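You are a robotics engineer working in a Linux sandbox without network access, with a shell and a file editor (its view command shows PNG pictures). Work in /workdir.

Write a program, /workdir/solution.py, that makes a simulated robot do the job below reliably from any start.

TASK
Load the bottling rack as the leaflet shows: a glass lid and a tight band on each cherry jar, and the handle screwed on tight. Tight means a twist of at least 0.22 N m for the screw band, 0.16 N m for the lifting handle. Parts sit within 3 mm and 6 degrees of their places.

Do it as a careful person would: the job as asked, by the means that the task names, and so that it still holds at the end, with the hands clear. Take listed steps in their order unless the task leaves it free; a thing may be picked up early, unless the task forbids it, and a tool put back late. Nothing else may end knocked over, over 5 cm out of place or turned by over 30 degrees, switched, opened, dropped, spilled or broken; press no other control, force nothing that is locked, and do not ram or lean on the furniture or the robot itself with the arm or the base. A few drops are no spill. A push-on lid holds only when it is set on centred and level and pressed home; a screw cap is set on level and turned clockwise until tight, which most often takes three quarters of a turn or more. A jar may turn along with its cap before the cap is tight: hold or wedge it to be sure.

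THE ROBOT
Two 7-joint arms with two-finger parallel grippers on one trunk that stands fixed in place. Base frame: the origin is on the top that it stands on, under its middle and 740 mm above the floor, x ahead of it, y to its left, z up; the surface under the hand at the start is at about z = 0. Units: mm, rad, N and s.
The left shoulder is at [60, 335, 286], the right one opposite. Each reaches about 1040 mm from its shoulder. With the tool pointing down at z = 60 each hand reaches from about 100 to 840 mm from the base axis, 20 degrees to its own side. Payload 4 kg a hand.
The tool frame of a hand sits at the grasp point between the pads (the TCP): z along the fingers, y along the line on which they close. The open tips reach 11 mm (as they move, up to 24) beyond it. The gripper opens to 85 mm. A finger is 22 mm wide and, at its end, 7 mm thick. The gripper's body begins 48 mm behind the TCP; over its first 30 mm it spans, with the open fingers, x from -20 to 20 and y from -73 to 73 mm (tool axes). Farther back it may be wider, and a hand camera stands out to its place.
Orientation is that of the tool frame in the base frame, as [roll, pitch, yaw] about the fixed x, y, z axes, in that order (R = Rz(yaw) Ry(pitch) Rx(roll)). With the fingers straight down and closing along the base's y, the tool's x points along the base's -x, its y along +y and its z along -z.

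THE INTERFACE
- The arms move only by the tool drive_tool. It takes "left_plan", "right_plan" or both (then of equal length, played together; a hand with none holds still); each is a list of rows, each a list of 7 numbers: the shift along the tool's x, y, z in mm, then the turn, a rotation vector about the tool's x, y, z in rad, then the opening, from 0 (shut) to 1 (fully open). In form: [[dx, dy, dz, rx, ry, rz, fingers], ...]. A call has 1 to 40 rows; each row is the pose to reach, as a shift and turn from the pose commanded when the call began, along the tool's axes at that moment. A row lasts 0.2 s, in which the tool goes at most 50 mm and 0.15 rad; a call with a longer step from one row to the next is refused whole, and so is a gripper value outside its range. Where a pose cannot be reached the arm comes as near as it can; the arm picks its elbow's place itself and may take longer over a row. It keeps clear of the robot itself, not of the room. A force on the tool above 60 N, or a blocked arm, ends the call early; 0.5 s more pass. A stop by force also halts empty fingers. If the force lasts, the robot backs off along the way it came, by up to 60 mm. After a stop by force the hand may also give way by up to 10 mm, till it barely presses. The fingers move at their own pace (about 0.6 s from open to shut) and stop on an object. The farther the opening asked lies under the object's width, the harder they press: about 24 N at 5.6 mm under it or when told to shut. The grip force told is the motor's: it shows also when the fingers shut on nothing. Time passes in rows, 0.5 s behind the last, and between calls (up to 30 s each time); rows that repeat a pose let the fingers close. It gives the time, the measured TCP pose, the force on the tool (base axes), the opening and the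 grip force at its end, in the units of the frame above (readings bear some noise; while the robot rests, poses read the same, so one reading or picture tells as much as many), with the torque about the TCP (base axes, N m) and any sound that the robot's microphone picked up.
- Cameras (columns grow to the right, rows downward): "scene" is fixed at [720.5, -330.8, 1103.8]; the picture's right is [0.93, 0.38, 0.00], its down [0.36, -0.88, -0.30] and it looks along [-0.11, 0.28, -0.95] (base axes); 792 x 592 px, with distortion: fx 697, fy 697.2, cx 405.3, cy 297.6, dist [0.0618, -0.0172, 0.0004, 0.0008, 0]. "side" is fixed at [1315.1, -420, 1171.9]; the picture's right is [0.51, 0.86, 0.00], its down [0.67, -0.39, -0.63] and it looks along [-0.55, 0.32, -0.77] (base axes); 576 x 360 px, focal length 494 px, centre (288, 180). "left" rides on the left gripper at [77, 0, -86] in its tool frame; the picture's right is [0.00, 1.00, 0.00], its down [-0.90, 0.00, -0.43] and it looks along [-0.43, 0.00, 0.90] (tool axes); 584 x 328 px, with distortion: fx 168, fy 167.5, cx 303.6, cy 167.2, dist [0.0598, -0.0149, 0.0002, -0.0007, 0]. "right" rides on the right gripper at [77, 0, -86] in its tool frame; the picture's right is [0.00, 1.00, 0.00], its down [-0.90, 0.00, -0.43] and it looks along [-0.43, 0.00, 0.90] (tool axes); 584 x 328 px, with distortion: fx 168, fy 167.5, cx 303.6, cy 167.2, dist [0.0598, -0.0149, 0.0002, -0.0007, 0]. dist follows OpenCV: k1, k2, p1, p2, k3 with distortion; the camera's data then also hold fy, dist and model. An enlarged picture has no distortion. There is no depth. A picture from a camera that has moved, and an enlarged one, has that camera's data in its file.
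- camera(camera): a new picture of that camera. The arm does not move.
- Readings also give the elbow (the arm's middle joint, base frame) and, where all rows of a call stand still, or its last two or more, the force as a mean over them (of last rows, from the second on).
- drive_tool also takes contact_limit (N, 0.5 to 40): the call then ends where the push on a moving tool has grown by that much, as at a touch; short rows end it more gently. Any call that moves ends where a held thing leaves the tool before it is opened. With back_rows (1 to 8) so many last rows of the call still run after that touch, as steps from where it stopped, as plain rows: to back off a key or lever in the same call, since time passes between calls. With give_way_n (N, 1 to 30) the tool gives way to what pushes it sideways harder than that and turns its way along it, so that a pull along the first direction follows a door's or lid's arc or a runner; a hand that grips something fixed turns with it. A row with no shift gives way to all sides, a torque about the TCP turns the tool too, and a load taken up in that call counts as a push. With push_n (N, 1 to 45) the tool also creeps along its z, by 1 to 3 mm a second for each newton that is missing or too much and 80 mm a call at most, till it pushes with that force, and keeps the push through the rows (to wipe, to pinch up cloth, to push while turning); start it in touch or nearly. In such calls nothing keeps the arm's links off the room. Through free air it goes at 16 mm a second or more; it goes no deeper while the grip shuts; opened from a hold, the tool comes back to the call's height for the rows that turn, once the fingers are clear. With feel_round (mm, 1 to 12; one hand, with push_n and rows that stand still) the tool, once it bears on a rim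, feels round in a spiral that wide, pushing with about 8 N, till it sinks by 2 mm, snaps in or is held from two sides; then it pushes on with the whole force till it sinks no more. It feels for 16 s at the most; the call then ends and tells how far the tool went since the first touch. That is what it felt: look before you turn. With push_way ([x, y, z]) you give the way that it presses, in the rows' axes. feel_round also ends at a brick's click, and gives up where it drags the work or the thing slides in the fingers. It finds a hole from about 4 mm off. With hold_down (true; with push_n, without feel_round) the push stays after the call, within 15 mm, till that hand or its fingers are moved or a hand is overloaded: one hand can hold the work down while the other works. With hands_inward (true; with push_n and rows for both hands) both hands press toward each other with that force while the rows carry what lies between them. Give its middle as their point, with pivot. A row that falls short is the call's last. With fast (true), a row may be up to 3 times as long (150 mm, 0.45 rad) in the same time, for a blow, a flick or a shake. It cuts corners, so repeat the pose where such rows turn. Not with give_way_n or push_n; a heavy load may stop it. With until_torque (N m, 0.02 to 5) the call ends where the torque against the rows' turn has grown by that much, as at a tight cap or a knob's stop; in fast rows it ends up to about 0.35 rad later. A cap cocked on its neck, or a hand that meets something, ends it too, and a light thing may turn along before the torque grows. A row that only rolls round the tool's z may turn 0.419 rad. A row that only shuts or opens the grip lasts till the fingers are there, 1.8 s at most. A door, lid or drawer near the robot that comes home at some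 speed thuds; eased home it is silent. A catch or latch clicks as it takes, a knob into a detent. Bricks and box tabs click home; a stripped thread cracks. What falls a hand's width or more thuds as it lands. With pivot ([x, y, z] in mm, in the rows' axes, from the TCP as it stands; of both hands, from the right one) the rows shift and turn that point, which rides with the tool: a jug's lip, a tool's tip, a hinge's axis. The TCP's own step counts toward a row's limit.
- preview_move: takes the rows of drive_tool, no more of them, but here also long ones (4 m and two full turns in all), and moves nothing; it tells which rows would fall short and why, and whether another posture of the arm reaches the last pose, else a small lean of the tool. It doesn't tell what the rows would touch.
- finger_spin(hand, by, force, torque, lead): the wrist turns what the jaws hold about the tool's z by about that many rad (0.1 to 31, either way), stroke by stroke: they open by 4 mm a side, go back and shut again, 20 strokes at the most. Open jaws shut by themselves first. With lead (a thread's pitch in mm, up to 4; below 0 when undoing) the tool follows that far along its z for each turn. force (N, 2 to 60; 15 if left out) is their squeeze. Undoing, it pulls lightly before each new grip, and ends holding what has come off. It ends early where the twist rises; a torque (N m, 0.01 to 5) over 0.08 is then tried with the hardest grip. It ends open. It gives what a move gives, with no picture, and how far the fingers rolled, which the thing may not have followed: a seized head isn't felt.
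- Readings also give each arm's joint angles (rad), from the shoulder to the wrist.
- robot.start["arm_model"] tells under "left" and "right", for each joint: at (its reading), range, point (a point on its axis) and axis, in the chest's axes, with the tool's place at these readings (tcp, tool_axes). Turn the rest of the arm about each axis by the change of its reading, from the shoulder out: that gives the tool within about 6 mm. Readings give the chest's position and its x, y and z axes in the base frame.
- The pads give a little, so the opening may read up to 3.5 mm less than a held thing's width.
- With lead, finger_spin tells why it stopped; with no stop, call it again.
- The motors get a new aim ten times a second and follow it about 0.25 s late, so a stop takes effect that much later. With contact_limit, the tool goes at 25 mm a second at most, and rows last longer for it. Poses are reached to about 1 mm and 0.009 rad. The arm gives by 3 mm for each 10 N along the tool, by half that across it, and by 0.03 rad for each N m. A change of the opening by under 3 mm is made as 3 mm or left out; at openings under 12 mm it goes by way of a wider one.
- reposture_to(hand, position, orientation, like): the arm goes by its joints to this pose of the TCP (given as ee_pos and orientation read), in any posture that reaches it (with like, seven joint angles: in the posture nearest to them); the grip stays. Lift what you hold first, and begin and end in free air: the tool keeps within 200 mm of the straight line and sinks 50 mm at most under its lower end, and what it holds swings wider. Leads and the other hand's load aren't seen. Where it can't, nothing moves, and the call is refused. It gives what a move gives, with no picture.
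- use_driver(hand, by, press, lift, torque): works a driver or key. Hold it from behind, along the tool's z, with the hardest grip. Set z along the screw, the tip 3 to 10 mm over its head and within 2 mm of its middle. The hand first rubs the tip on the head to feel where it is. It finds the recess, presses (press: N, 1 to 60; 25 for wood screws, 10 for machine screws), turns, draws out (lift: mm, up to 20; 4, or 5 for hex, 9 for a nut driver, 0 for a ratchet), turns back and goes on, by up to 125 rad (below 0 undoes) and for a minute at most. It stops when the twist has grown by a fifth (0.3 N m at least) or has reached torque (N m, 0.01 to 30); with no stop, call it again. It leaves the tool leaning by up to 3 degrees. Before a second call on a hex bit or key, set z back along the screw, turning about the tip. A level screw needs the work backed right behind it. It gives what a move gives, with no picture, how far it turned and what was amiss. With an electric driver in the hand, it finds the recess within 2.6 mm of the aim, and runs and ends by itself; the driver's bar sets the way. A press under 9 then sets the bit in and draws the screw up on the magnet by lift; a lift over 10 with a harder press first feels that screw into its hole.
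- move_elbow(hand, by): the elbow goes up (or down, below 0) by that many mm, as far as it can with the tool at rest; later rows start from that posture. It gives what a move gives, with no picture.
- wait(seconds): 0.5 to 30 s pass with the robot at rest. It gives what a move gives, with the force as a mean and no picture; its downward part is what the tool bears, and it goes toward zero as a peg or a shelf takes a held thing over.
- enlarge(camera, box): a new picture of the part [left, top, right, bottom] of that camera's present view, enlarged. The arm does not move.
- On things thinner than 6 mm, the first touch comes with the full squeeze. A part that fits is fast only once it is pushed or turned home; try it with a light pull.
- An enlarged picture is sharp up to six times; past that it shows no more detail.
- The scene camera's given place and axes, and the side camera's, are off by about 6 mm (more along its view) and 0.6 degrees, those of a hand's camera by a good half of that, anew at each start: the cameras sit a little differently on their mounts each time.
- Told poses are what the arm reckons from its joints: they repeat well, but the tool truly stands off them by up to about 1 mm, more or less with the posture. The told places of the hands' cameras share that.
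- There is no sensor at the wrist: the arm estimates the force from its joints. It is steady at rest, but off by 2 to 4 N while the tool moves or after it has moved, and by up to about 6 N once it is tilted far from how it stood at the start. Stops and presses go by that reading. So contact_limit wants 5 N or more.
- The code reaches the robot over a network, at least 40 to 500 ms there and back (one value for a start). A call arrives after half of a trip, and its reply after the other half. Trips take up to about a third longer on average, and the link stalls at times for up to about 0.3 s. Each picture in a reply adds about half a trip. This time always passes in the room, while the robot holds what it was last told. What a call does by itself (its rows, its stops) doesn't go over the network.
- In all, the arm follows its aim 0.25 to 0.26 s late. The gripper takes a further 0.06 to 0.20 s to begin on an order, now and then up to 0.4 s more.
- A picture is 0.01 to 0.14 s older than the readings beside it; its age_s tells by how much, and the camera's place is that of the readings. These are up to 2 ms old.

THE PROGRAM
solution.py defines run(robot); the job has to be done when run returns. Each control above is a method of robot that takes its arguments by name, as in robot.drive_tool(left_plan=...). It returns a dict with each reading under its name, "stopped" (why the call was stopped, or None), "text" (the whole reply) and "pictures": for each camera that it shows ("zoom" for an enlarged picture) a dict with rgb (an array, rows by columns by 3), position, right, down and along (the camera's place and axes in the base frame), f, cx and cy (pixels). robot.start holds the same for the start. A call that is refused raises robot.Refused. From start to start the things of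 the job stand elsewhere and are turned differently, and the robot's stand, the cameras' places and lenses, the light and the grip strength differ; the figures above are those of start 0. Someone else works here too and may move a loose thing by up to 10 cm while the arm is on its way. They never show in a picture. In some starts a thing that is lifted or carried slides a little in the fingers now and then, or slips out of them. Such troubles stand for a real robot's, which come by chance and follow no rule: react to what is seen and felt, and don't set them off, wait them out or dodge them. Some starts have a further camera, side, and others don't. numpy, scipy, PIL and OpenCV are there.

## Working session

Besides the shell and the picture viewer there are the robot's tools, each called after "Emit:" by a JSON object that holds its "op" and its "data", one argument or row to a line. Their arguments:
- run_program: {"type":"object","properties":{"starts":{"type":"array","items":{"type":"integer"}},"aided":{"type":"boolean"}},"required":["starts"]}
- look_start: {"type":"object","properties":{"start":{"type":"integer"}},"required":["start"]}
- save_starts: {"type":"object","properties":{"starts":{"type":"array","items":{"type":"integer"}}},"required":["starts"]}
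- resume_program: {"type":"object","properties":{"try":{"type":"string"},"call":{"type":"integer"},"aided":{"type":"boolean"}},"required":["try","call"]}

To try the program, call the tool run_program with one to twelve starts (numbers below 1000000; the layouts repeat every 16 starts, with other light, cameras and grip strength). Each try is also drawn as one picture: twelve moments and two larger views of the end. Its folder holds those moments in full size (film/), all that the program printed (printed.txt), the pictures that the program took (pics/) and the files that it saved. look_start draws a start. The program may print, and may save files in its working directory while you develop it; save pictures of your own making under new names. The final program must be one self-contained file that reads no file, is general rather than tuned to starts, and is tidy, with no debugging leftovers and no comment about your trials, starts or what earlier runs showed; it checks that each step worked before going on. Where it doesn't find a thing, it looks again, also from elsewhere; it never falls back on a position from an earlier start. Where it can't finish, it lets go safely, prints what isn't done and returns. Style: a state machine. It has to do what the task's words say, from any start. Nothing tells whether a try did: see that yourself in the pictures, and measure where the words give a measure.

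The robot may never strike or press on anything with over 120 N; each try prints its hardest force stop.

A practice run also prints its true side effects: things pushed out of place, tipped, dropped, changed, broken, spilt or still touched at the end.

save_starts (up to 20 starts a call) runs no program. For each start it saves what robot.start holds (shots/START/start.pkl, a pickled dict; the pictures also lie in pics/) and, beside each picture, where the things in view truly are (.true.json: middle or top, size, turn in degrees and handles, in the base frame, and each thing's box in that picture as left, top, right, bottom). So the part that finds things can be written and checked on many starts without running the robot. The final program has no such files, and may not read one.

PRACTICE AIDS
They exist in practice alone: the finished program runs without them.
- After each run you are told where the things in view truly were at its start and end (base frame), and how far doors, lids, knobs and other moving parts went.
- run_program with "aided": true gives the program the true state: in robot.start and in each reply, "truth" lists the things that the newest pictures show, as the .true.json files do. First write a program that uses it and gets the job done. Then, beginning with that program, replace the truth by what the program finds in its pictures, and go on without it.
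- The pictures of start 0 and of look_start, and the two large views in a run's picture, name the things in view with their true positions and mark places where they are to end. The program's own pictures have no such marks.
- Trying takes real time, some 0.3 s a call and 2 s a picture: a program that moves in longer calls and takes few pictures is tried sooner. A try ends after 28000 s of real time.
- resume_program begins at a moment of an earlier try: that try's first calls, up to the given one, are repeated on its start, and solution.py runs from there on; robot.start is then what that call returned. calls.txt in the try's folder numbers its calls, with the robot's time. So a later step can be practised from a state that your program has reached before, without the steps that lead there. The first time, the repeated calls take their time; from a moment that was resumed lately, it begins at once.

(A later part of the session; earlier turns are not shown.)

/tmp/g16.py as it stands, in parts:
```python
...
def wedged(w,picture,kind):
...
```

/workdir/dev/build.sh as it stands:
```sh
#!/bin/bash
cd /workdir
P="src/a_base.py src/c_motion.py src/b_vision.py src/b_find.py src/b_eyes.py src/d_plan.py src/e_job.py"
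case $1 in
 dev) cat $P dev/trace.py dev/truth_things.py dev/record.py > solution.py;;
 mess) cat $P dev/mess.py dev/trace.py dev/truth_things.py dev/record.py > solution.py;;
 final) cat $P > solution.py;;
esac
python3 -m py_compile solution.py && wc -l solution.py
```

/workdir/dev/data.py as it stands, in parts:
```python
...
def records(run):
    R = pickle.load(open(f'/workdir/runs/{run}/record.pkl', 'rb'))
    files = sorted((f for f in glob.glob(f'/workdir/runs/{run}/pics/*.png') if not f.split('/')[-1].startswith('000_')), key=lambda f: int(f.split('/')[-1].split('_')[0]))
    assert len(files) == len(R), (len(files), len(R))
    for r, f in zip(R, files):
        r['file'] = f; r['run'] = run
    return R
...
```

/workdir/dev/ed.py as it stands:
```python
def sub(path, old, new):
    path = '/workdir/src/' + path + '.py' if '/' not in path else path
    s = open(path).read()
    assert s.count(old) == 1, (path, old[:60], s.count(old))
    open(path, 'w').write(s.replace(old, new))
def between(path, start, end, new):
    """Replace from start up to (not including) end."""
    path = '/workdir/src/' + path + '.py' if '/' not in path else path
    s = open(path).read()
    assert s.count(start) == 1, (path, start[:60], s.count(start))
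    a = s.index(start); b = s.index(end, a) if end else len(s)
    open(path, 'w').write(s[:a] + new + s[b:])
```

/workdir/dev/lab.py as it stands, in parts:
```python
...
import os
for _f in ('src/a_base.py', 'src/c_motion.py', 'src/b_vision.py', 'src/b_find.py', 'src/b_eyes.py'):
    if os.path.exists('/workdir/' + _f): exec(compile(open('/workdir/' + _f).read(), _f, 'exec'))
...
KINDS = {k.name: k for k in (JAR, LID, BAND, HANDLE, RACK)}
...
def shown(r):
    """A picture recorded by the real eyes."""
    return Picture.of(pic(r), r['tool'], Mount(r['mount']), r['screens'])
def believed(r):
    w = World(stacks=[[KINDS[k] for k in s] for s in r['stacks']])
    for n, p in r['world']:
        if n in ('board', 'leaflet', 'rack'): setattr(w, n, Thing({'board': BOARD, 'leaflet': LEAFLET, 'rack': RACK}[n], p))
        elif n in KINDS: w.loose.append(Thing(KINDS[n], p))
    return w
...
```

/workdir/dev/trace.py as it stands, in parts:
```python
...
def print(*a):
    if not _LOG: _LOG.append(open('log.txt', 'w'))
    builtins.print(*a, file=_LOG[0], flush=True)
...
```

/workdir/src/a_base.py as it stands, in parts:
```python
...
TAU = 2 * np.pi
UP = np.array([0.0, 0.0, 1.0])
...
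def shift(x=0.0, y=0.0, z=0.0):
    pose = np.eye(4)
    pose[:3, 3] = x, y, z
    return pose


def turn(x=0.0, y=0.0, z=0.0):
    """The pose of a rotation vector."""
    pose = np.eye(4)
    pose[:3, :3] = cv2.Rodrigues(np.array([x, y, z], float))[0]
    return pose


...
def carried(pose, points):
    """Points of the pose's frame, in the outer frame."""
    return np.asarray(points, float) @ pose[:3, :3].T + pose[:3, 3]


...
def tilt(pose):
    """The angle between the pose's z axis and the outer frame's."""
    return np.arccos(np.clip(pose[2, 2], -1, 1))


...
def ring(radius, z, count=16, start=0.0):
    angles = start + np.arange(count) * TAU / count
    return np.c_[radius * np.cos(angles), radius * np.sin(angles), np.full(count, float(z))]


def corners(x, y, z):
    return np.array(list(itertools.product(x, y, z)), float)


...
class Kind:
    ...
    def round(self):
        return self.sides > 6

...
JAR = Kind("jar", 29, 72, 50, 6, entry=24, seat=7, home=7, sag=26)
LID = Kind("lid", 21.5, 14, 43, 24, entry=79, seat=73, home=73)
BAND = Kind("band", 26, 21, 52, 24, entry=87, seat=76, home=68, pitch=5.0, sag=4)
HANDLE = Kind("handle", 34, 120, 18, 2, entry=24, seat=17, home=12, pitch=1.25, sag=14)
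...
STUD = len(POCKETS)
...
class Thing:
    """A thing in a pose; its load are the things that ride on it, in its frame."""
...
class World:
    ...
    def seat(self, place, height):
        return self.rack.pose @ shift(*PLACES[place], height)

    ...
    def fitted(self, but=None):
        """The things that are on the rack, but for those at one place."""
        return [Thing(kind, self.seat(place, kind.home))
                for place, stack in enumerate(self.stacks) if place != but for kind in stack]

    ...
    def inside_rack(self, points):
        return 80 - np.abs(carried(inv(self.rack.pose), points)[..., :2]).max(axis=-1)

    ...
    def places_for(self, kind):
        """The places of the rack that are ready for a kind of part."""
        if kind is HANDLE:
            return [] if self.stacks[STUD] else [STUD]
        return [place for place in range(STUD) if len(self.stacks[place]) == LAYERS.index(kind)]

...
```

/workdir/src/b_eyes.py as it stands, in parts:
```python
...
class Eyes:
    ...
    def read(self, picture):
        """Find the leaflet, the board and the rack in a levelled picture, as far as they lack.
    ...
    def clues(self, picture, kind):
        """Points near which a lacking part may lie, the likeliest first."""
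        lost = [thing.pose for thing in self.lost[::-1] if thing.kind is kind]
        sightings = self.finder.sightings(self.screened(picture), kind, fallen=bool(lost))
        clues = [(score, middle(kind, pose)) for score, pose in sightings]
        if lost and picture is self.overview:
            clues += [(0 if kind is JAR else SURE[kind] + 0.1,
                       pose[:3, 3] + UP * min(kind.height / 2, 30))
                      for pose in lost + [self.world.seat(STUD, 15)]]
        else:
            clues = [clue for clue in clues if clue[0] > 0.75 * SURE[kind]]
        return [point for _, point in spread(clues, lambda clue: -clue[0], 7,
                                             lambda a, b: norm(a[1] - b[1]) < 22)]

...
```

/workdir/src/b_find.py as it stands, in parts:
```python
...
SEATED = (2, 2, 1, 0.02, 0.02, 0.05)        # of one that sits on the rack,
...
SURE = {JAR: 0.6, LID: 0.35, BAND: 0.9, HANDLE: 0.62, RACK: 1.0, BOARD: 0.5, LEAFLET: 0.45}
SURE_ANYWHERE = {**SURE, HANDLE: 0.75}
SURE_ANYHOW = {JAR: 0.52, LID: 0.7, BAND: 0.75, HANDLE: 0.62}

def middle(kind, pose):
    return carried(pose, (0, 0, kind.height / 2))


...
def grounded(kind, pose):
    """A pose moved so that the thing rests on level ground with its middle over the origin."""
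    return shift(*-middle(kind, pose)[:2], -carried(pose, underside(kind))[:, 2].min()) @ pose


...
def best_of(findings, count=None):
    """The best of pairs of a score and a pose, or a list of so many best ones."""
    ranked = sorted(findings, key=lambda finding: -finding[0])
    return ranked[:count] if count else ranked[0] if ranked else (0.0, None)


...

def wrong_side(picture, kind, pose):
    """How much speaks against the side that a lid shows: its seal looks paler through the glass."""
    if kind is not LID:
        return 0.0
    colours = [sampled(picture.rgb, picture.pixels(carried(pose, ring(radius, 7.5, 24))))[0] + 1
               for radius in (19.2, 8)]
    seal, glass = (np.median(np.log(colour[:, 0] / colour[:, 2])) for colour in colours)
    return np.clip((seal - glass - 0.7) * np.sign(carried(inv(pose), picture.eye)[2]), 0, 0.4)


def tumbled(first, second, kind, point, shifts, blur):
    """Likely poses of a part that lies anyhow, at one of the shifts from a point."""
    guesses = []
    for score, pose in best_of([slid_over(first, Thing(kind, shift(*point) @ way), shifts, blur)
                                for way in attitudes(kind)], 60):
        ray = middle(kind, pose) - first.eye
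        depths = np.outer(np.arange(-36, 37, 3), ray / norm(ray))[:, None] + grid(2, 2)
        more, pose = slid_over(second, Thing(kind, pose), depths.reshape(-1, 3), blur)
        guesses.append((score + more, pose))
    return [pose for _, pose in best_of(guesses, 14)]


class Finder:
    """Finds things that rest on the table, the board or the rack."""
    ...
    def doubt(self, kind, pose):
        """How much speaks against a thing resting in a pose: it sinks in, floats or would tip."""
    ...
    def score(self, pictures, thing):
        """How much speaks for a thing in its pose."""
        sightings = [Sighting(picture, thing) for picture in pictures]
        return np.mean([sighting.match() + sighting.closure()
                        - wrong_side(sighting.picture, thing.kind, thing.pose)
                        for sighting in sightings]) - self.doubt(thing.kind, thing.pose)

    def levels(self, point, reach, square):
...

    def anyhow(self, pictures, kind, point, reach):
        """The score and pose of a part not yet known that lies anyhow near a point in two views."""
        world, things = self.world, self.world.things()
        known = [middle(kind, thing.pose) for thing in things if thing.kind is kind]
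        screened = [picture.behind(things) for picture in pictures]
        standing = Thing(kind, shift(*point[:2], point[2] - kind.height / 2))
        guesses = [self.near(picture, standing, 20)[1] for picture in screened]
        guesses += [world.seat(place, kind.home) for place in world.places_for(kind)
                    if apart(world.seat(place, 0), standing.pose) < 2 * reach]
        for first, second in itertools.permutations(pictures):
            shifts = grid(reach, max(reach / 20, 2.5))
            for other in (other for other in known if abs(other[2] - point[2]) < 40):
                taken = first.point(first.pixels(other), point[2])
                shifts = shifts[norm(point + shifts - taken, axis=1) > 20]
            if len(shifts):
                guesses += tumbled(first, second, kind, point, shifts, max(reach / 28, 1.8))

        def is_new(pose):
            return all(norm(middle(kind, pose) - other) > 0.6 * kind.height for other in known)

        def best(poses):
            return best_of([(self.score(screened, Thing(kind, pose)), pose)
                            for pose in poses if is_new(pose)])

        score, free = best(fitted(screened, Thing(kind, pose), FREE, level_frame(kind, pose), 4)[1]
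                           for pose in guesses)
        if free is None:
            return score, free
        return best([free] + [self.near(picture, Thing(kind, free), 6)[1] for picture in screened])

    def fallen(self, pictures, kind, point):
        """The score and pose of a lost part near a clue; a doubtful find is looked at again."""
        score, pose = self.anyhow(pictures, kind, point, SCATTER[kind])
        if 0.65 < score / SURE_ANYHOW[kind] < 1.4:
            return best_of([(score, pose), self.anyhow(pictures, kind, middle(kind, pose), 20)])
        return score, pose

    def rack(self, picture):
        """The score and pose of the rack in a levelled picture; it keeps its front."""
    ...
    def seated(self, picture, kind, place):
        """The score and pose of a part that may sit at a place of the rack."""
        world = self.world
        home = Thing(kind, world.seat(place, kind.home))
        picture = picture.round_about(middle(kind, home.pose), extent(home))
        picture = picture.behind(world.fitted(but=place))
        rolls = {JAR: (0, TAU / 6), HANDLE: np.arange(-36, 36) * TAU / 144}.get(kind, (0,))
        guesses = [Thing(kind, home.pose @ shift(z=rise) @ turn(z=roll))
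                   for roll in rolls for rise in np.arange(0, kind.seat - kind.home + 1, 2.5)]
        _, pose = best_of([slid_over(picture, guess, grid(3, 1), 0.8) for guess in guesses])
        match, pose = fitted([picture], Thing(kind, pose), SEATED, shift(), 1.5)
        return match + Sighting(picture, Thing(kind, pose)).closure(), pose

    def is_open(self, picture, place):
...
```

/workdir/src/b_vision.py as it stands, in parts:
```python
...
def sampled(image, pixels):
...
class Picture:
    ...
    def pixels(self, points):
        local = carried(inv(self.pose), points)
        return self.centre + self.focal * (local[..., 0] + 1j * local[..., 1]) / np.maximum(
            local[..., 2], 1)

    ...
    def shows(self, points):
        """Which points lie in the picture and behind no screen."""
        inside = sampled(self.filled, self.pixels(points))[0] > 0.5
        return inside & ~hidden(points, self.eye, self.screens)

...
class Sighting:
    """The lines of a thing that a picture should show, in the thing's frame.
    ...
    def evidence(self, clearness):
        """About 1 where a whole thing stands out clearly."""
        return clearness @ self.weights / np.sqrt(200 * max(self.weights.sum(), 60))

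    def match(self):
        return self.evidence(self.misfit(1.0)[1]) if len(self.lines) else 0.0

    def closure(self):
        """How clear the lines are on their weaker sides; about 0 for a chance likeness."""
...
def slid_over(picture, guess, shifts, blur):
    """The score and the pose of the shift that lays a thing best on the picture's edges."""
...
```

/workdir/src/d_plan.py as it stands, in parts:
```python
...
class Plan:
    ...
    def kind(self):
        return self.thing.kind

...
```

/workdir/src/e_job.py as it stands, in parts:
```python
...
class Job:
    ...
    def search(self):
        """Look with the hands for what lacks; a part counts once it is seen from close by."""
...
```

```bash
cd /workdir && python3 - <<'EOF'
exec(open('dev/ed.py').read())
between('b_find','def wrong_side(picture','def tumbled(','''def discord(picture, kind, pose):
    """How much a lid's colours speak against it.

    Its seal is redder than its middle, and much more so where it is not seen through the glass."""
    if kind is not LID:
        return 0.0
    colours = [sampled(picture.rgb, picture.pixels(carried(pose, ring(radius, 7.5, 24))))[0] + 1
               for radius in (19.2, 8)]
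    seal, glass = (np.median(np.log(colour[:, 0] / colour[:, 2])) for colour in colours)
    side = np.sign(carried(inv(pose), picture.eye)[2])
    return np.clip(max((seal - glass - 0.7) * side, glass - seal - 0.1), 0, 0.4)


''')
s=open('src/b_find.py').read().replace('wrong_side(','discord('); open('src/b_find.py','w').write(s)
sub('b_find','LID: 0.7, BAND: 0.75, HANDLE: 0.62}','LID: 0.68, BAND: 0.66, HANDLE: 0.62}')
sub('b_find','''    def anyhow(self, pictures''','''    def wedged(self, picture, kind):
        """Likely poses of a lid or band that stands on edge between two pockets of the rack."""
        shifts = corners(np.arange(8, 66, 2), np.arange(-10, 11, 2), (-2, 0, 2, 5, 9))
        leans, guesses = np.arange(1, 2.2, 0.14), []
        for quarter, way, angle in itertools.product(range(4), range(-2, 3), np.r_[leans, -leans]):
            gap = self.world.seat(STUD, JAR.home) @ turn(z=quarter * TAU / 4)
            guess = Thing(kind, gap @ grounded(kind, turn(z=0.2 * way) @ turn(x=angle)))
            guesses.append(slid_over(picture, guess, shifts @ gap[:3, :3].T, 1.2))
        return [pose for _, pose in best_of(guesses, 8)]

    def anyhow(self, pictures''')
sub('b_find','''        for first, second in itertools.permutations(pictures):
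''','''        if kind.round and world.inside_rack(point) > 0:
            guesses += [pose for picture in screened for pose in self.wedged(picture, kind)]
        for first, second in itertools.permutations(pictures):
''')
sub('b_eyes','''            clues += [(0 if kind is JAR else SURE[kind] + 0.1,
                       pose[:3, 3] + UP * min(kind.height / 2, 30))
                      for pose in lost + [self.world.seat(STUD, 15)]]
''','''            clues += [(0 if kind is JAR else SURE[kind] + 0.1,
                       pose[:3, 3] + UP * min(kind.height / 2, 30))
                      for pose in lost + [self.world.seat(STUD, 15)]]
            clues += [(0.9 * SURE[kind], self.world.seat(place, 85)[:3, 3])
                      for place in range(STUD) if kind.round]
''')
EOF
grep -n "wrong_side" -r src dev/record.py dev/trace.py dev/mess.py
cat > /tmp/g19.py <<'EOF'
exec(open('/workdir/dev/plab.py').read())
import glob
fal=[]
for d in sorted(glob.glob('/workdir/runs/02[345]_start*')):
    run=d.split('/')[-1]
    try: R=records(run)
    except Exception as e: continue
    for i,r in enumerate(R):
        if r['tag']=='placed' and r.get('kind')=='jar':
            w=believed(r); p=shown(r); s,q=Finder(w).seated(p,LID,r['place']); e=inv(w.seat(r['place'],LID.home))@q
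            fal.append((round(s,2),round(norm(e[:3,3]),1),round(tilt(e),2),round(float(discord(p,LID,q)),2)))
fal.sort(reverse=True); print(len(fal)); print(np.array(fal[:15]))
EOF
OMP_NUM_THREADS=1 timeout 550 python3 /tmp/g19.py
for r in 025_start109 025_start103; do grep "~ examine" runs/$r/log.txt | cut -c1-110| head -12; done
```

```text
135
[[0.79 2.9  0.01 0.4 ]
 [0.79 2.3  0.03 0.4 ]
 [0.78 2.6  0.02 0.4 ]
 [0.73 2.7  0.03 0.4 ]
 [0.73 2.6  0.02 0.4 ]
 [0.73 2.5  0.01 0.4 ]
 [0.73 2.4  0.02 0.4 ]
 [0.72 2.5  0.02 0.4 ]
 [0.71 3.   0.02 0.4 ]
 [0.71 3.   0.01 0.4 ]
 [0.71 2.7  0.01 0.4 ]
 [0.71 2.6  0.03 0.4 ]
 [0.71 2.5  0.02 0.4 ]
 [0.71 2.4  0.02 0.4 ]
 [0.7  3.4  0.02 0.4 ]]
    ~ examine #13 handle at [568.  67.  70.]: ['1.06'] err [-0.2  0.1 -0.4] tilt 0/0 yaw 0.1 missing 0
    ~ examine #37 jar at [255.  81.  46.]: ['1.24'] err [-0.2 -0.4  0.7] tilt 0/0 yaw 0.1 missing 0
    ~ examine #75 lid at [561. -20.  17.]: ['1.22'] err [-0.  -0.8 -0.9] tilt 0/0 yaw 0.0 missing 0
    ~ examine #98 lid at [414.  -5.  79.]: ['0.63'] err [ -0.7  85.7 -16.8] tilt 16/0 yaw 0.0 missing 1
    ~ examine #100 lid at [430. -44.  32.]: ['0.58'] err [ -2.2 -67.9 -10.8] tilt 9/0 yaw 0.0 missing 1
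    ~ examine #102 lid at [ 661. -187.    7.]: ['0.32'] err [ -21.6 -112.6   21.5] tilt 100/0 yaw 0.0 missing 
    ~ examine #104 lid at [ 206. -190.    7.]: ['0.44'] err [-182.9  -84.7  -65.8] tilt 105/0 yaw 0.0 missing 
    ~ examine #106 lid at [  85. -147.   17.]: ['0.56'] err [-249.2  -78.7  -91.9] tilt 97/0 yaw 0.0 missing 1
    ~ examine #108 lid at [ 201. -259.    7.]: ['0.24'] err [-221.7 -123.  -107.4] tilt 110/0 yaw 0.0 missing 
    ~ examine #178 lid at [414.  -5.  79.]: ['0.65'] err [38.2 19.1 48.5] tilt 9/42 yaw 0.0 missing 1
    ~ examine #180 lid at [430. -43.  32.]: ['1.18'] err [ 1.1 -0.   0.5] tilt 42/42 yaw 0.0 missing 0
    ~ examine #191 lid at [440. -16.  34.]: ['0.99'] err [0.9 0.3 0.2] tilt 42/42 yaw 0.0 missing 0
    ~ examine #85 band at [371.  72. 107.]: ['0.39'] err [-72.   43.3  20.5] tilt 13/83 yaw 0.0 missing 1
    ~ examine #87 band at [416.  31.  36.]: ['0.29'] err [-5.3 -4.4 13.2] tilt 50/83 yaw 0.0 missing 1
    ~ examine #89 band at [388. 122.  36.]: ['0.33'] err [-73.2  53.9 -28.7] tilt 157/83 yaw 0.0 missing 1
    ~ examine #91 band at [744. 132.  36.]: ['0.50'] err [-51.7  62.4   6.9] tilt 90/0 yaw 0.0 missing 1
    ~ examine #93 band at [657. 134.  36.]: ['0.37'] err [-74.6  65.3   0.2] tilt 80/0 yaw 0.0 missing 1
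    ~ examine #95 band at [222. 129.  36.]: ['0.33'] err [-213.   109.3  -20.4] tilt 110/83 yaw 0.0 missing 1
    ~ examine #97 band at [294. 129.  36.]: ['0.32'] err [-132.8  104.1  -53.7] tilt 95/83 yaw 0.0 missing 1
    ~ examine #181 band at [371.  72. 107.]: ['0.32'] err [-11.6  39.8  -5.6] tilt 97/0 yaw 0.0 missing 1
    ~ examine #183 band at [416.  31.  36.]: ['0.29'] err [-1.5  2.   2.1] tilt 160/83 yaw 0.0 missing 1
    ~ examine #185 band at [738. 132.  36.]: ['0.50'] err [ 56.6 251.4   9.7] tilt 90/0 yaw 0.0 missing 1
    ~ examine #187 band at [660. 134.  36.]: ['0.40'] err [209.   88.4  10.6] tilt 107/83 yaw 0.0 missing 1
    ~ examine #189 band at [291. 101.  36.]: ['0.39'] err [-81.7  63.4 -88.8] tilt 110/0 yaw 0.0 missing 1
```

```bash
cd /workdir && python3 - <<'EOF'
exec(open('dev/ed.py').read())
sub('b_find','''        match, pose = fitted([picture], Thing(kind, pose), SEATED, shift(), 1.5)
        return match + Sighting(picture, Thing(kind, pose)).closure(), pose
''','''        _, pose = fitted([picture], Thing(kind, pose), SEATED, shift(), 1.5)
        return evidence(picture, Thing(kind, pose)), pose
''')
sub('b_find','''        sightings = [Sighting(picture, thing) for picture in pictures]
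        return np.mean([sighting.match() + sighting.closure()
                        - discord(sighting.picture, thing.kind, thing.pose)
                        for sighting in sightings]) - self.doubt(thing.kind, thing.pose)
''','''        return (np.mean([evidence(picture, thing) for picture in pictures])
                - self.doubt(thing.kind, thing.pose))
''')
sub('b_find','''def tumbled(''','''def evidence(picture, thing):
    """How much a picture speaks for a thing in its pose."""
    sighting = Sighting(picture, thing)
    return sighting.match() + sighting.closure() - discord(picture, thing.kind, thing.pose)


def tumbled(''')
EOF
cat > /tmp/g19.py <<'EOF'
exec(open('/workdir/dev/plab.py').read())
import glob
from collections import defaultdict
D=defaultdict(list)
def test(tag,w,p,kind,place,run,i):
    s,q=Finder(w).seated(p,kind,place); e=inv(w.seat(place,kind.home))@q
    D[tag].append((round(float(s),2),round(float(norm(e[:3,3])),1),round(float(tilt(e)),2),run[4:],i))
for d in sorted(glob.glob('/workdir/runs/02[34]_start*')):
    run=d.split('/')[-1]
    try: R=records(run)
    except Exception as e: continue
    for i,r in enumerate(R):
        if r['tag']=='placed':
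            w=believed(r); p=shown(r); k=KINDS[r['kind']]
            test('true '+k.name,w,p,k,r['place'],run,i)
            if k is JAR:
                test('false lid',w,p,LID,r['place'],run,i)
                for pl in w.places_for(JAR):
                    if p.shows(carried(w.seat(pl,40),ring(30,0))).mean()>.9: test('false jar',w,p,JAR,pl,run,i)
            if k is LID: test('false band',w,p,BAND,r['place'],run,i)
            if k is BAND and i%2 and p.shows(carried(w.seat(STUD,100),ring(30,0))).mean()>.9: test('false handle',w,p,HANDLE,STUD,run,i)
for t,v in sorted(D.items()):
    v.sort(reverse=t.startswith('false')); print(t,len(v),v[:5])
EOF
OMP_NUM_THREADS=1 timeout 570 python3 /tmp/g19.py
```

```text
false band 92 [(0.52, 4.9, 0.04, 'start48', 49), (0.46, 5.8, 0.0, 'start71', 95), (0.46, 5.5, 0.03, 'start88', 57), (0.45, 3.8, 0.02, 'start67', 74), (0.45, 3.6, 0.01, 'start80', 83)]
false handle 4 [(0.34, 3.5, 0.01, 'start65', 81), (0.28, 3.3, 0.01, 'start69', 81), (0.23, 5.9, 0.0, 'start48', 83), (0.23, 3.2, 0.01, 'start85', 97)]
false jar 27 [(0.25, 4.2, 0.03, 'start85', 26), (0.25, 3.9, 0.01, 'start78', 19), (0.24, 3.8, 0.01, 'start67', 46), (0.24, 3.7, 0.02, 'start71', 39), (0.24, 3.1, 0.01, 'start78', 26)]
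false lid 95 [(0.39, 2.9, 0.01, 'start88', 41), (0.39, 2.3, 0.03, 'start71', 19), (0.38, 2.6, 0.02, 'start75', 48), (0.33, 2.7, 0.03, 'start64', 19), (0.33, 2.6, 0.02, 'start77', 19)]
true band 92 [(1.25, 0.9, 0.01, 'start84', 109), (1.33, 2.1, 0.0, 'start85', 124), (1.35, 1.2, 0.0, 'start71', 120), (1.36, 0.9, 0.01, 'start78', 89), (1.39, 0.6, 0.0, 'start122', 99)]
true handle 22 [(1.16, 0.5, 0.0, 'start88', 107), (1.2, 2.0, 0.01, 'start64', 110), (1.21, 2.2, 0.02, 'start72', 127), (1.22, 1.2, 0.0, 'start71', 139), (1.23, 0.9, 0.01, 'start66', 110)]
true jar 95 [(0.94, 1.5, 0.02, 'start89', 19), (0.98, 1.2, 0.02, 'start80', 59), (1.02, 0.5, 0.0, 'start66', 30), (1.04, 0.6, 0.02, 'start69', 26), (1.07, 1.1, 0.02, 'start85', 70)]
true lid 92 [(0.52, 0.7, 0.02, 'start65', 49), (0.66, 0.5, 0.03, 'start78', 54), (0.68, 0.8, 0.01, 'start85', 92), (0.69, 0.3, 0.01, 'start80', 68), (0.69, 0.7, 0.01, 'start81', 49)]
```

```bash
cd /workdir && cat > /tmp/g20.py <<'EOF'
exec(open('/workdir/dev/plab.py').read())
import glob,re
half=int(sys.argv[1]); n=0
for d in sorted(glob.glob('/workdir/runs/02[2-5]_start*')):
    run=d.split('/')[-1]; R=None
    for l in open(d+'/log.txt'):
        m=re.search(r"examine #(\d+) (lid|band) at .*?\['([\d.]+)'\]",l)
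        if not m: continue
        R=R or records(run); i=int(m[1]); kind=KINDS[m[2]]; r=R[i+1]
        w=believed(r)
        if w.inside_rack(r['centre'])<-20: continue
        n+=1
        if n%2!=half: continue
        t0=time.time(); s,q=Finder(w).fallen([shown(R[i]),shown(R[i+1])],kind,r['centre'])
        T=[x for x in r['truth'] if kind.name in x['name']]; t=min(T,key=lambda x:norm(middle(kind,q)-x['centre']))
        print(run,i,kind.name,'was',m[3],'now %.2f'%s,'err %.1f'%norm(middle(kind,q)-t['centre']),'tilt %.0f/%d'%(np.degrees(tilt(q)),t['tilt']),'%.0fs'%(time.time()-t0),flush=True)
EOF
export OMP_NUM_THREADS=1; (timeout 550 python3 /tmp/g20.py 0 > /tmp/a0.txt 2>&1 & timeout 550 python3 /tmp/g20.py 1 > /tmp/a1.txt 2>&1; wait); cat /tmp/a0.txt /tmp/a1.txt | sort
```

```text
023_start78 100 band was 0.40 now 0.40 err 63.2 tilt 171/0 15s
025_start103 181 band was 0.32 now 0.80 err 1.8 tilt 84/83 25s
025_start103 183 band was 0.29 now 0.74 err 1.0 tilt 84/83 29s
025_start103 254 band was 0.30 now 0.80 err 1.6 tilt 84/83 25s
025_start103 256 band was 0.29 now 0.60 err 0.5 tilt 85/83 29s
025_start103 322 band was 0.28 now 0.77 err 1.2 tilt 85/83 22s
025_start103 324 band was 0.34 now 0.68 err 0.2 tilt 84/83 28s
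025_start103 390 band was 0.27 now 0.79 err 1.4 tilt 84/83 22s
025_start103 392 band was 0.31 now 0.67 err 0.3 tilt 85/83 26s
025_start103 85 band was 0.39 now 0.75 err 1.3 tilt 84/83 23s
025_start103 87 band was 0.29 now 0.70 err 1.5 tilt 84/83 27s
025_start103 89 band was 0.33 now 0.33 err 95.4 tilt 157/83 6s
025_start109 100 lid was 0.58 now 0.32 err 79.2 tilt 104/0 13s
025_start109 178 lid was 0.65 now 1.20 err 0.9 tilt 42/42 23s
025_start109 180 lid was 1.18 now 1.18 err 1.2 tilt 42/42 14s
025_start109 191 lid was 0.99 now 0.99 err 1.0 tilt 42/42 13s
025_start109 202 lid was 1.01 now 1.01 err 0.7 tilt 42/42 14s
025_start109 98 lid was 0.63 now 0.28 err 63.3 tilt 70/0 13s
```

```bash
cd /workdir && awk 'length>100{print FILENAME": "FNR}' src/*.py; dev/build.sh mess
```

```text
2718 solution.py
```

Emit:
{"op": "run_program", "data": {
  "starts": [96,99,102,103,105,109],
  "aided": true
}}

```text
start 96: the program ran to its end; ended at 1228 s after 579 calls; force stops 0; side effects: none; picture: runs/026_start96/film.png
truly, at the start (base frame, mm): bottling rack middle [430.0, -44.0, 22.0], turned 0.0 degrees; cherry jar middle [107.0, 71.0, 46.0], turned 56.0 degrees; glass seal lid middle [509.0, 102.0, 17.0], turned 84.0 degrees; cherry jar middle [399.0, 88.0, 46.0], turned 8.0 degrees; glass seal lid middle [476.0, -176.0, 14.0], turned 173.0 degrees; cherry jar middle [130.0, -84.0, 46.0], turned 0.0 degrees; glass seal lid middle [691.0, 86.0, 17.0], turned 85.0 degrees; cherry jar middle [240.0, -84.0, 46.0], turned 0.0 degrees; glass seal lid middle [670.0, 10.0, 17.0], turned 4.0 degrees; screw band middle [668.0, -119.0, 21.0], turned 0.0 degrees; screw band middle [799.0, 99.0, 20.0], turned 155.0 degrees; screw band middle [806.0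, -9.0, 19.0], turned 99.0 degrees; screw band middle [756.0, -119.0, 21.0], turned 0.0 degrees; lifting handle middle [580.0, 71.0, 70.0], turned 0.0 degrees; bottling board middle [430.0, -24.0, 11.0], turned 0.0 degrees; bottling rack leaflet middle [773.0, 260.0, 133.0], turned 0.0 degrees
truly, at the end (base frame, mm): bottling rack middle [430.0, -44.0, 22.0], turned 0.0 degrees; cherry jar middle [387.0, -1.0, 53.0], turned 60.0 degrees; glass seal lid middle [473.0, -86.0, 90.0], turned -60.0 degrees; cherry jar middle [387.0, -87.0, 53.0], turned 2.0 degrees; glass seal lid middle [387.0, -1.0, 90.0], turned 159.0 degrees; cherry jar middle [473.0, -86.0, 53.0], turned 0.0 degrees; glass seal lid middle [473.0, -2.0, 90.0], turned 92.0 degrees; cherry jar middle [474.0, -1.0, 53.0], turned 0.0 degrees; glass seal lid middle [387.0, -87.0, 90.0], turned 14.0 degrees; screw band middle [387.0, -1.0, 88.0], turned 179.0 degrees; screw band middle [528.0, -13.0, 36.0], turned 70.0 degrees; screw band middle [473.0, -86.0, 88.0], turned -98.0 degrees; screw band middle [387.0, -87.0, 88.0], turned -163.0 degrees; lifting handle middle [580.0, 71.0, 70.0], turned 0.0 degrees
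Not done: 1 x band not fitted; 1 x handle not fitted

start 99: the program ran to its end; ended at 975 s after 352 calls; force stops 0; side effects: none; picture: runs/026_start99/film.png
truly, at the start (base frame, mm): bottling rack middle [401.0, -10.0, 22.0], turned -123.0 degrees; cherry jar middle [189.0, 118.0, 46.0], turned 70.0 degrees; glass seal lid middle [563.0, 127.0, 15.0], turned -173.0 degrees; cherry jar middle [240.0, 36.0, 46.0], turned 0.0 degrees; glass seal lid middle [571.0, -68.0, 17.0], turned 171.0 degrees; cherry jar middle [130.0, -84.0, 46.0], turned 0.0 degrees; glass seal lid middle [668.0, 71.0, 17.0], turned 0.0 degrees; cherry jar middle [240.0, -84.0, 46.0], turned 0.0 degrees; glass seal lid middle [668.0, -24.0, 17.0], turned 0.0 degrees; screw band middle [668.0, -119.0, 21.0], turned 0.0 degrees; screw band middle [737.0, 94.0, 21.0], turned 155.0 degrees; screw band middle [777.0, -1.0, 21.0], turned 71.0 degrees; screw band middle [826.0, -148.0, 15.0], turned 119.0 degrees; lifting handle middle [580.0, 71.0, 70.0], turned 0.0 degrees; bottling board middle [430.0, -24.0, 11.0], turned 0.0 degrees
truly, at the end (base frame, mm): bottling rack middle [401.0, -10.0, 22.0], turned -123.0 degrees; cherry jar middle [169.0, 188.0, 25.0], turned 8.0 degrees; glass seal lid middle [563.0, 127.0, 15.0], turned -173.0 degrees; cherry jar middle [461.0, 3.0, 53.0], turned -3.0 degrees; glass seal lid middle [571.0, -68.0, 17.0], turned 171.0 degrees; cherry jar middle [389.0, 49.0, 53.0], turned -3.0 degrees; glass seal lid middle [668.0, 71.0, 17.0], turned 0.0 degrees; cherry jar middle [514.0, -24.0, 35.0], turned -21.0 degrees; glass seal lid middle [668.0, -24.0, 17.0], turned 0.0 degrees; screw band middle [668.0, -119.0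, 21.0], turned 0.0 degrees; screw band middle [737.0, 94.0, 21.0], turned 155.0 degrees; screw band middle [777.0, -1.0, 21.0], turned 71.0 degrees; screw band middle [826.0, -148.0, 15.0], turned 119.0 degrees; lifting handle middle [580.0, 71.0, 70.0], turned 0.0 degrees
Not done: 2 x jar not fitted; 4 x lid not fitted; 4 x band not fitted; 1 x handle not fitted

start 102: the program ran to its end; ended at 916 s after 449 calls; force stops 0; side effects: none; picture: runs/026_start102/film.png
truly, at the start (base frame, mm): bottling rack middle [430.0, -44.0, 22.0], turned 0.0 degrees; cherry jar middle [136.0, 69.0, 46.0], turned 167.0 degrees; glass seal lid middle [601.0, -37.0, 17.0], turned -56.0 degrees; cherry jar middle [331.0, 108.0, 46.0], turned 159.0 degrees; glass seal lid middle [580.0, -119.0, 17.0], turned 0.0 degrees; cherry jar middle [130.0, -84.0, 46.0], turned 0.0 degrees; glass seal lid middle [668.0, 71.0, 17.0], turned 0.0 degrees; cherry jar middle [240.0, -84.0, 46.0], turned 0.0 degrees; glass seal lid middle [668.0, -24.0, 17.0], turned 0.0 degrees; screw band middle [668.0, -119.0, 21.0], turned 0.0 degrees; screw band middle [778.0, 74.0, 21.0], turned 21.0 degrees; screw band middle [781.0, -26.0, 21.0], turned 168.0 degrees; screw band middle [818.0, -148.0, 16.0], turned 100.0 degrees; lifting handle middle [580.0, 71.0, 70.0], turned 0.0 degrees; bottling board middle [430.0, -24.0, 11.0], turned 0.0 degrees
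truly, at the end (base frame, mm): bottling rack middle [430.0, -44.0, 22.0], turned 0.0 degrees; cherry jar middle [473.0, -1.0, 53.0], turned 180.0 degrees; glass seal lid middle [387.0, -87.0, 90.0], turned -47.0 degrees; cherry jar middle [473.0, -86.0, 53.0], turned -180.0 degrees; glass seal lid middle [387.0, -1.0, 90.0], turned 34.0 degrees; cherry jar middle [387.0, -86.0, 53.0], turned 1.0 degrees; glass seal lid middle [472.0, 0.0, 90.0], turned 4.0 degrees; cherry jar middle [387.0, -1.0, 53.0], turned 1.0 degrees; glass seal lid middle [473.0, -87.0, 90.0], turned 5.0 degrees; screw band middle [431.0, -48.0, 28.0], turned 85.0 degrees; screw band middle [387.0, -86.0, 88.0], turned -167.0 degrees; screw band middle [387.0, -1.0, 88.0], turned -2.0 degrees; screw band middle [473.0, -1.0, 88.0], turned -83.0 degrees; lifting handle middle [580.0, 71.0, 70.0], turned 0.0 degrees
Not done: 1 x band not fitted; 1 x handle not fitted

start 103: the program ran to its end; ended at 1006 s after 530 calls; force stops 0; side effects: none; picture: runs/026_start103/film.png
truly, at the start (base frame, mm): bottling rack middle [416.0, 31.0, 22.0], turned -87.0 degrees; cherry jar middle [177.0, 153.0, 40.0], turned 157.0 degrees; glass seal lid middle [555.0, -45.0, 17.0], turned 109.0 degrees; cherry jar middle [271.0, 56.0, 46.0], turned 68.0 degrees; glass seal lid middle [490.0, -186.0, 9.0], turned -141.0 degrees; cherry jar middle [130.0, -84.0, 46.0], turned 0.0 degrees; glass seal lid middle [678.0, 32.0, 17.0], turned -177.0 degrees; cherry jar middle [240.0, -84.0, 46.0], turned 0.0 degrees; glass seal lid middle [668.0, -24.0, 17.0], turned 0.0 degrees; screw band middle [668.0, -119.0, 21.0], turned 0.0 degrees; screw band middle [782.0, 76.0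, 21.0], turned 155.0 degrees; screw band middle [755.0, -44.0, 21.0], turned -176.0 degrees; screw band middle [855.0, -129.0, 11.0], turned 113.0 degrees; lifting handle middle [580.0, 71.0, 70.0], turned 0.0 degrees; bottling board middle [430.0, -24.0, 11.0], turned 0.0 degrees; bottling rack leaflet middle [805.0, 243.0, 133.0], turned -1.0 degrees
truly, at the end (base frame, mm): bottling rack middle [416.0, 31.0, 22.0], turned -87.0 degrees; cherry jar middle [457.0, 76.0, 53.0], turned 153.0 degrees; glass seal lid middle [370.0, 72.0, 90.0], turned 109.0 degrees; cherry jar middle [460.0, -10.0, 53.0], turned 91.0 degrees; glass seal lid middle [457.0, 76.0, 90.0], turned -151.0 degrees; cherry jar middle [375.0, -13.0, 53.0], turned -26.0 degrees; glass seal lid middle [375.0, -14.0, 90.0], turned -170.0 degrees; cherry jar middle [370.0, 72.0, 53.0], turned -28.0 degrees; glass seal lid middle [460.0, -10.0, 90.0], turned 10.0 degrees; screw band middle [370.0, 72.0, 88.0], turned 178.0 degrees; screw band middle [457.0, 76.0, 88.0], turned -14.0 degrees; screw band middle [375.0, -13.0, 88.0], turned -9.0 degrees; screw band middle [460.0, -10.0, 88.0], turned -55.0 degrees; lifting handle middle [416.0, 31.0, 82.0], turned -87.0 degrees
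The rack is loaded.

start 105: the program ran to its end; ended at 1313 s after 616 calls; force stops 0; side effects: none; picture: runs/026_start105/film.png
truly, at the start (base frame, mm): bottling rack middle [430.0, -44.0, 22.0], turned 0.0 degrees; cherry jar middle [130.0, 36.0, 46.0], turned 0.0 degrees; glass seal lid middle [458.0, 89.0, 17.0], turned -154.0 degrees; cherry jar middle [209.0, 135.0, 43.0], turned -148.0 degrees; glass seal lid middle [580.0, -119.0, 17.0], turned 0.0 degrees; cherry jar middle [130.0, -84.0, 46.0], turned 0.0 degrees; glass seal lid middle [684.0, 113.0, 17.0], turned -20.0 degrees; cherry jar middle [240.0, -84.0, 46.0], turned 0.0 degrees; glass seal lid middle [677.0, -35.0, 17.0], turned 160.0 degrees; screw band middle [668.0, -119.0, 21.0], turned 0.0 degrees; screw band middle [756.0, 71.0, 21.0], turned 0.0 degrees; screw band middle [772.0, -25.0, 21.0], turned -103.0 degrees; screw band middle [829.0, -117.0, 11.0], turned 0.0 degrees; lifting handle middle [580.0, 71.0, 70.0], turned 0.0 degrees; bottling board middle [430.0, -24.0, 11.0], turned 0.0 degrees; bottling rack leaflet middle [834.0, 256.0, 133.0], turned -1.0 degrees
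truly, at the end (base frame, mm): bottling rack middle [430.0, -44.0, 22.0], turned 0.0 degrees; cherry jar middle [387.0, -87.0, 53.0], turned 2.0 degrees; glass seal lid middle [387.0, -86.0, 90.0], turned -141.0 degrees; cherry jar middle [473.0, -86.0, 53.0], turned -180.0 degrees; glass seal lid middle [387.0, -1.0, 90.0], turned 14.0 degrees; cherry jar middle [387.0, -1.0, 53.0], turned 1.0 degrees; glass seal lid middle [472.0, 0.0, 90.0], turned -30.0 degrees; cherry jar middle [473.0, 0.0, 53.0], turned 0.0 degrees; glass seal lid middle [473.0, -86.0, 90.0], turned 153.0 degrees; screw band middle [420.0, -65.0, 43.0], turned -59.0 degrees; screw band middle [387.0, -87.0, 88.0], turned 156.0 degrees; screw band middle [387.0, -1.0, 88.0], turned 94.0 degrees; screw band middle [473.0, 0.0, 88.0], turned 167.0 degrees; lifting handle middle [580.0, 71.0, 70.0], turned 0.0 degrees
Not done: 1 x band not fitted; 1 x handle not fitted

start 109: the program ran to its end; ended at 1196 s after 609 calls; force stops 0; side effects: none; picture: runs/026_start109/film.png
truly, at the start (base frame, mm): bottling rack middle [430.0, -44.0, 22.0], turned 0.0 degrees; cherry jar middle [120.0, 40.0, 46.0], turned -90.0 degrees; glass seal lid middle [575.0, 9.0, 17.0], turned 142.0 degrees; cherry jar middle [315.0, 88.0, 46.0], turned -99.0 degrees; glass seal lid middle [487.0, -183.0, 12.0], turned 86.0 degrees; cherry jar middle [130.0, -84.0, 46.0], turned 0.0 degrees; glass seal lid middle [673.0, 51.0, 17.0], turned -7.0 degrees; cherry jar middle [240.0, -84.0, 46.0], turned 0.0 degrees; glass seal lid middle [698.0, -32.0, 17.0], turned 86.0 degrees; screw band middle [668.0, -119.0, 21.0], turned 0.0 degrees; screw band middle [756.0, 103.0, 21.0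], turned -28.0 degrees; screw band middle [799.0, -49.0, 21.0], turned -96.0 degrees; screw band middle [820.0, -139.0, 16.0], turned -151.0 degrees; lifting handle middle [580.0, 71.0, 70.0], turned 0.0 degrees; bottling board middle [430.0, -24.0, 11.0], turned 0.0 degrees
truly, at the end (base frame, mm): bottling rack middle [430.0, -43.0, 22.0], turned 0.0 degrees; cherry jar middle [473.0, 0.0, 53.0], turned -119.0 degrees; glass seal lid middle [387.0, -86.0, 90.0], turned 123.0 degrees; cherry jar middle [473.0, -86.0, 53.0], turned -119.0 degrees; glass seal lid middle [386.0, 0.0, 90.0], turned 103.0 degrees; cherry jar middle [387.0, -86.0, 53.0], turned -1.0 degrees; glass seal lid middle [472.0, 0.0, 90.0], turned -18.0 degrees; cherry jar middle [386.0, 0.0, 53.0], turned 0.0 degrees; glass seal lid middle [473.0, -87.0, 90.0], turned 83.0 degrees; screw band middle [386.0, 0.0, 88.0], turned 173.0 degrees; screw band middle [387.0, -86.0, 88.0], turned 139.0 degrees; screw band middle [473.0, 0.0, 88.0], turned 85.0 degrees; screw band middle [473.0, -86.0, 88.0], turned 10.0 degrees; lifting handle middle [430.0, -43.0, 82.0], turned 0.0 degrees
The rack is loaded.
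```

```bash
cd /workdir; python3 dev/sum.py 026 26 96 99 102 105
```

```text
== start96 [1228  moves 20 staged 7 examined 8 | Not done: 1 x band not fitted; 1 x handle not fitted
  10 approach: the jar is not where it was
  14 ~ examine #23 jar at [441 75 46.]: ['1.22'] err [-0.1 0.6 0.9] tilt 0/0 yaw -0.5 missing 0
  37 carry: DROP jar row 25/27 over [43 -43 59.]
  40 ~ held #34 0.29 slid [-1.2 0.6 -15.7] 0 err [0.6 -4.6 -3.1] tilt 0/10 yaw -1.2
  126 carry: DROP lid row 5/16 over [54 134 86.]
  130 ~ examine #90 lid at [538 99 17.]: ['0.89'] err [-0.4 -0.6 0.7] tilt 177/180 yaw 0.0 missing 0
  145 [431 +0 cpu 2.6] choose right lid at [537 99 25.] tilt 177 -> None [621 -14 29.] pitch 130 cost 27.4
  151 [450 +0 cpu 2.2] choose right lid at [538 98 24.] tilt 174 -> None [581 -15 29.] pitch 120 cost 20.2
  152 ~ look #99 lid 0.75 moved 15.2 tilt 0 err [-4.1 1.9 -0 ] tilt 0/180 yaw 0.0
  157 [462 +0 cpu 2.4] choose right lid at [538 99 25.] tilt 177 -> None [581 -15 29.] pitch 120 cost 20.3
  189 set_in: FEIGNED in aim
  307 carry: DROP band row 12/15 over [43 43 102.]
  311 ~ examine #167 band at [474 -0 107.]: ['0.69'] err [-7.4 0.4 -9.8] tilt 25/0 yaw 0.0 missing 0
  316 choose: no band is in sight and in reach
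  320 ~ examine #178 band at [375 -0 79.]: ['0.36'] err [5.6 -38.1 -65.6] tilt 173/0 yaw 0.0 missing 1
  321 ~ examine #180 band at [430 -44 36.]: ['0.68'] err [3 0.5 -61.2] tilt 173/0 yaw 0.0 missing 0
  326 choose: no band is in sight and in reach
  330 ~ examine #191 band at [390 -2 48.]: ['0.66'] err [2.5 0.5 -63.2] tilt 8/0 yaw 0.0 missing 0
  335 choose: no band is in sight and in reach
  339 ~ examine #202 band at [391 -1 25.]: ['0.38'] err [1 -0.2 -66.2] tilt 4/0 yaw 0.0 missing 1
  340 ~ examine #204 band at [430 -44 36.]: ['0.75'] err [2.4 2.2 -63.7] tilt 177/0 yaw 0.0 missing 0
  345 choose: no band is in sight and in reach
== start99 [975 + moves 4 staged 0 examined 17 | Not done: 2 x jar not fitted; 4 x lid not fitted; 4 x band not fitted; 1 x handle not fitted
  3 ~ search #9 stacks [0, 0, 0, 0, 0] loose j j j j h b b b15 b l l l rack [397.5 -1.5 10 ] 57 board [424.9 -15.1]
  4 ~ search #18 stacks [0, 0, 0, 0, 0] loose j j j j h b b b15 b l l l rack [397.5 -1.5 10 ] 57 board [424.9 -15.1]
  7 ~ examine #31 lid at [556 124 15.]: ['0.78'] err [-0.5 -1.9 -1.2] tilt 35/37 yaw 0.0 missing 0
  16 carry: DROP jar row 14/15 over [43 -43 59.]
  21 ~ examine #48 jar at [466 1 46.]: ['0.50'] err [10.7 9.6 -8.1] tilt 114/65 yaw 0.0 missing 1
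  22 ~ examine #50 jar at [401 -10 55.]: ['0.42'] err [-32.4 -61.4 -37.4] tilt 6/65 yaw 0.0 missing 1
  23 ~ examine #52 lid at [563 121 15.]: ['1.12'] err [-0.6 -1.6 -0.3] tilt 38/37 yaw 0.0 missing 0
  24 ~ search #54 stacks [0, 0, 0, 0, 0] loose j j j h b b b13 b l l l l38 rack [400.9 -9.9 10 ] 57 board [429.4 -24.5]
  25 ~ search #63 stacks [0, 0, 0, 0, 0] loose j j j h b b b13 b l l l l38 rack [400.9 -9.9 10 ] 57 board [429.4 -24.5]
  26 ~ search #72 stacks [0, 0, 0, 0, 0] loose j j j h b b b13 b l l l l38 rack [400.9 -9.9 10 ] 57 board [429.4 -24.5]
  27 ~ search #81 stacks [0, 0, 0, 0, 0] loose j j j h b b b13 b l l l l38 rack [400.9 -9.9 10 ] 57 board [429.4 -24.5]
  28 ~ search #90 stacks [0, 0, 0, 0, 0] loose j j j h b b b13 b l l l l38 rack [400.9 -9.9 10 ] 57 board [429.4 -24.5]
  38 carry: the left arm fell short
  42 carry: the left arm fell short
  47 ~ examine #110 jar at [459 5 46.]: ['1.05'] err [-0.6 -1.1 0.2] tilt 0/0 yaw -0.3 missing 1
  48 ~ examine #113 jar at [528 -24 46.]: ['0.68'] err [-0.8 -0.5 0.1] tilt 90/0 yaw -0.8 missing 0
  49 ~ examine #115 lid at [562 121 16.]: ['1.11'] err [-0.3 -1.8 -0.8] tilt 37/37 yaw 0.0 missing 0
  60 carry:  row 3 (right hand): the held thing left the tool
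  64 ~ examine #128 jar at [183 178 36.]: ['0.61'] err [0 0.7 -0.7] tilt 92/90 yaw 0.0 missing 0
  85 choose: no jar is in sight and in reach
  89 ~ examine #146 jar at [183 178 36.]: ['0.64'] err [0.1 0.3 -0.3] tilt 92/90 yaw 0.0 missing 1
  90 ~ examine #148 jar at [528 -24 46.]: ['0.68'] err [-0.8 -0.4 0.2] tilt 90/0 yaw 0.1 missing 0
  91 ~ examine #150 lid at [563 121 16.]: ['1.00'] err [-0.6 -1.6 -0.6] tilt 37/37 yaw 0.0 missing 0
  96 choose: no jar is in sight and in reach
  100 ~ examine #161 jar at [183 178 36.]: ['0.63'] err [0.2 0.3 0.1] tilt 92/90 yaw 0.0 missing 1
  101 ~ examine #163 jar at [525 -23 46.]: ['0.67'] err [-0.7 -0.3 -0.3] tilt 90/0 yaw -0.6 missing 0
== start102 [916 + moves 16 staged 3 examined 5 | Not done: 1 x band not fitted; 1 x handle not fitted
  75 carry: DROP lid row 4/17 over [147 1 44.]
  79 ~ examine #56 lid at [594 -38 17.]: ['1.00'] err [-1.1 0.5 -1.2] tilt 0/0 yaw 0.0 missing 0
  141 carry: DROP band row 17/20 over [-43 43 102.]
  145 ~ examine #89 band at [428 -47 20.]: ['1.11'] err [-0.9 0.2 -3.5] tilt 177/180 yaw 0.0 missing 0
  237 choose: no band is in sight and in reach
  241 ~ examine #129 band at [428 -47 20.]: ['1.10'] err [-0.6 -0 -2.2] tilt 179/180 yaw 0.0 missing 0
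  246 choose: no band is in sight and in reach
  250 ~ examine #140 band at [428 -47 20.]: ['1.14'] err [0 0.2 -1.4] tilt 177/180 yaw 0.0 missing 0
  255 choose: no band is in sight and in reach
  259 ~ examine #151 band at [428 -47 20.]: ['1.09'] err [-0.5 0 -2.1] tilt 179/180 yaw 0.0 missing 0
  264 choose: no band is in sight and in reach
== start105 [1313  moves 20 staged 5 examined 10 | Not done: 1 x band not fitted; 1 x handle not fitted
  13 carry:  row 3 (left hand): the held thing left the tool
  17 ~ examine #24 jar at [242 -86 46.]: ['1.16'] err [0.5 -0.1 0.8] tilt 0/0 yaw 0.5 missing 0
  27 ~ seat #29 ['0.66'] jar [0 0.] err [0.6 0.8 3.8] tilt 0/0 yaw -0.1
  29 ~ seat #31 ['0.57'] jar [0 0.] err [0.4 1.6 3.8] tilt 0/0 yaw -0.1
  41 ~ seat #36 ['0.70'] jar [-0 0.] err [2.3 0.6 3.8] tilt 0/0 yaw 0.3
  42 ~ held #37 0.67 slid [-0.1 -0.3 -5.1] 1 err [-0.3 -0.2 -0.4] tilt 1/0 yaw -0.6
  43 ~ seat #38 ['0.59'] jar [0 0.] err [2.6 1.2 3.8] tilt 0/0 yaw 0.1
  45 ~ seat #40 ['0.69'] jar [0 0.] err [0.6 1 3.8] tilt 0/0 yaw -0.3
  47 the jar stands -4 mm from its seat
  49 ~ seat #42 ['0.71'] jar [0 0.] err [0.5 1.3 3.8] tilt 0/0 yaw -0.5
  51 the jar stands -4 mm from its seat
  52 ~ held #43 0.64 slid [-0.2 -0.5 -5.1] 1 err [-0.1 -0.1 -0.5] tilt 1/0 yaw -0.8
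  53 ~ seat #44 ['0.70'] jar [-0 -0.] err [0.7 1.4 3.8] tilt 0/0 yaw -0.3
  55 ~ seat #46 ['0.67'] jar [0 -0.] err [0.5 1.7 3.8] tilt 0/0 yaw -0.6
  57 the jar stands -4 mm from its seat
  59 set_in: the jar doesn't go into its seat
  90 ~ held #68 0.61 slid [0.3 -0.1 -6.6] 0 err [-0.3 -0.2 0.2] tilt 0/0 yaw 0.1
  105 carry: DROP jar row 5/17 over [253 -57 57.]
  109 ~ examine #84 jar at [137 35 46.]: ['1.16'] err [-0.2 -0.2 0.2] tilt 0/0 yaw -0.1 missing 0
  161 carry: DROP lid row 7/16 over [-104 5 79.]
  165 ~ examine #116 lid at [545 -69 17.]: ['1.20'] err [0.2 -0.5 -0.9] tilt 0/0 yaw 0.0 missing 0
  218 carry: DROP band row 16/20 over [20 -33 102.]
  222 ~ examine #145 band at [387 2 108.]: ['1.05'] err [0.3 -0.9 -0.8] tilt 90/90 yaw 0.0 missing 0
  279 screw: FEIGNED in regrip
  324 choose: no band is in sight and in reach
  328 ~ examine #198 band at [411 -71 53.]: ['0.62'] err [-3.5 3 -11 ] tilt 90/90 yaw 0.0 missing 1
```

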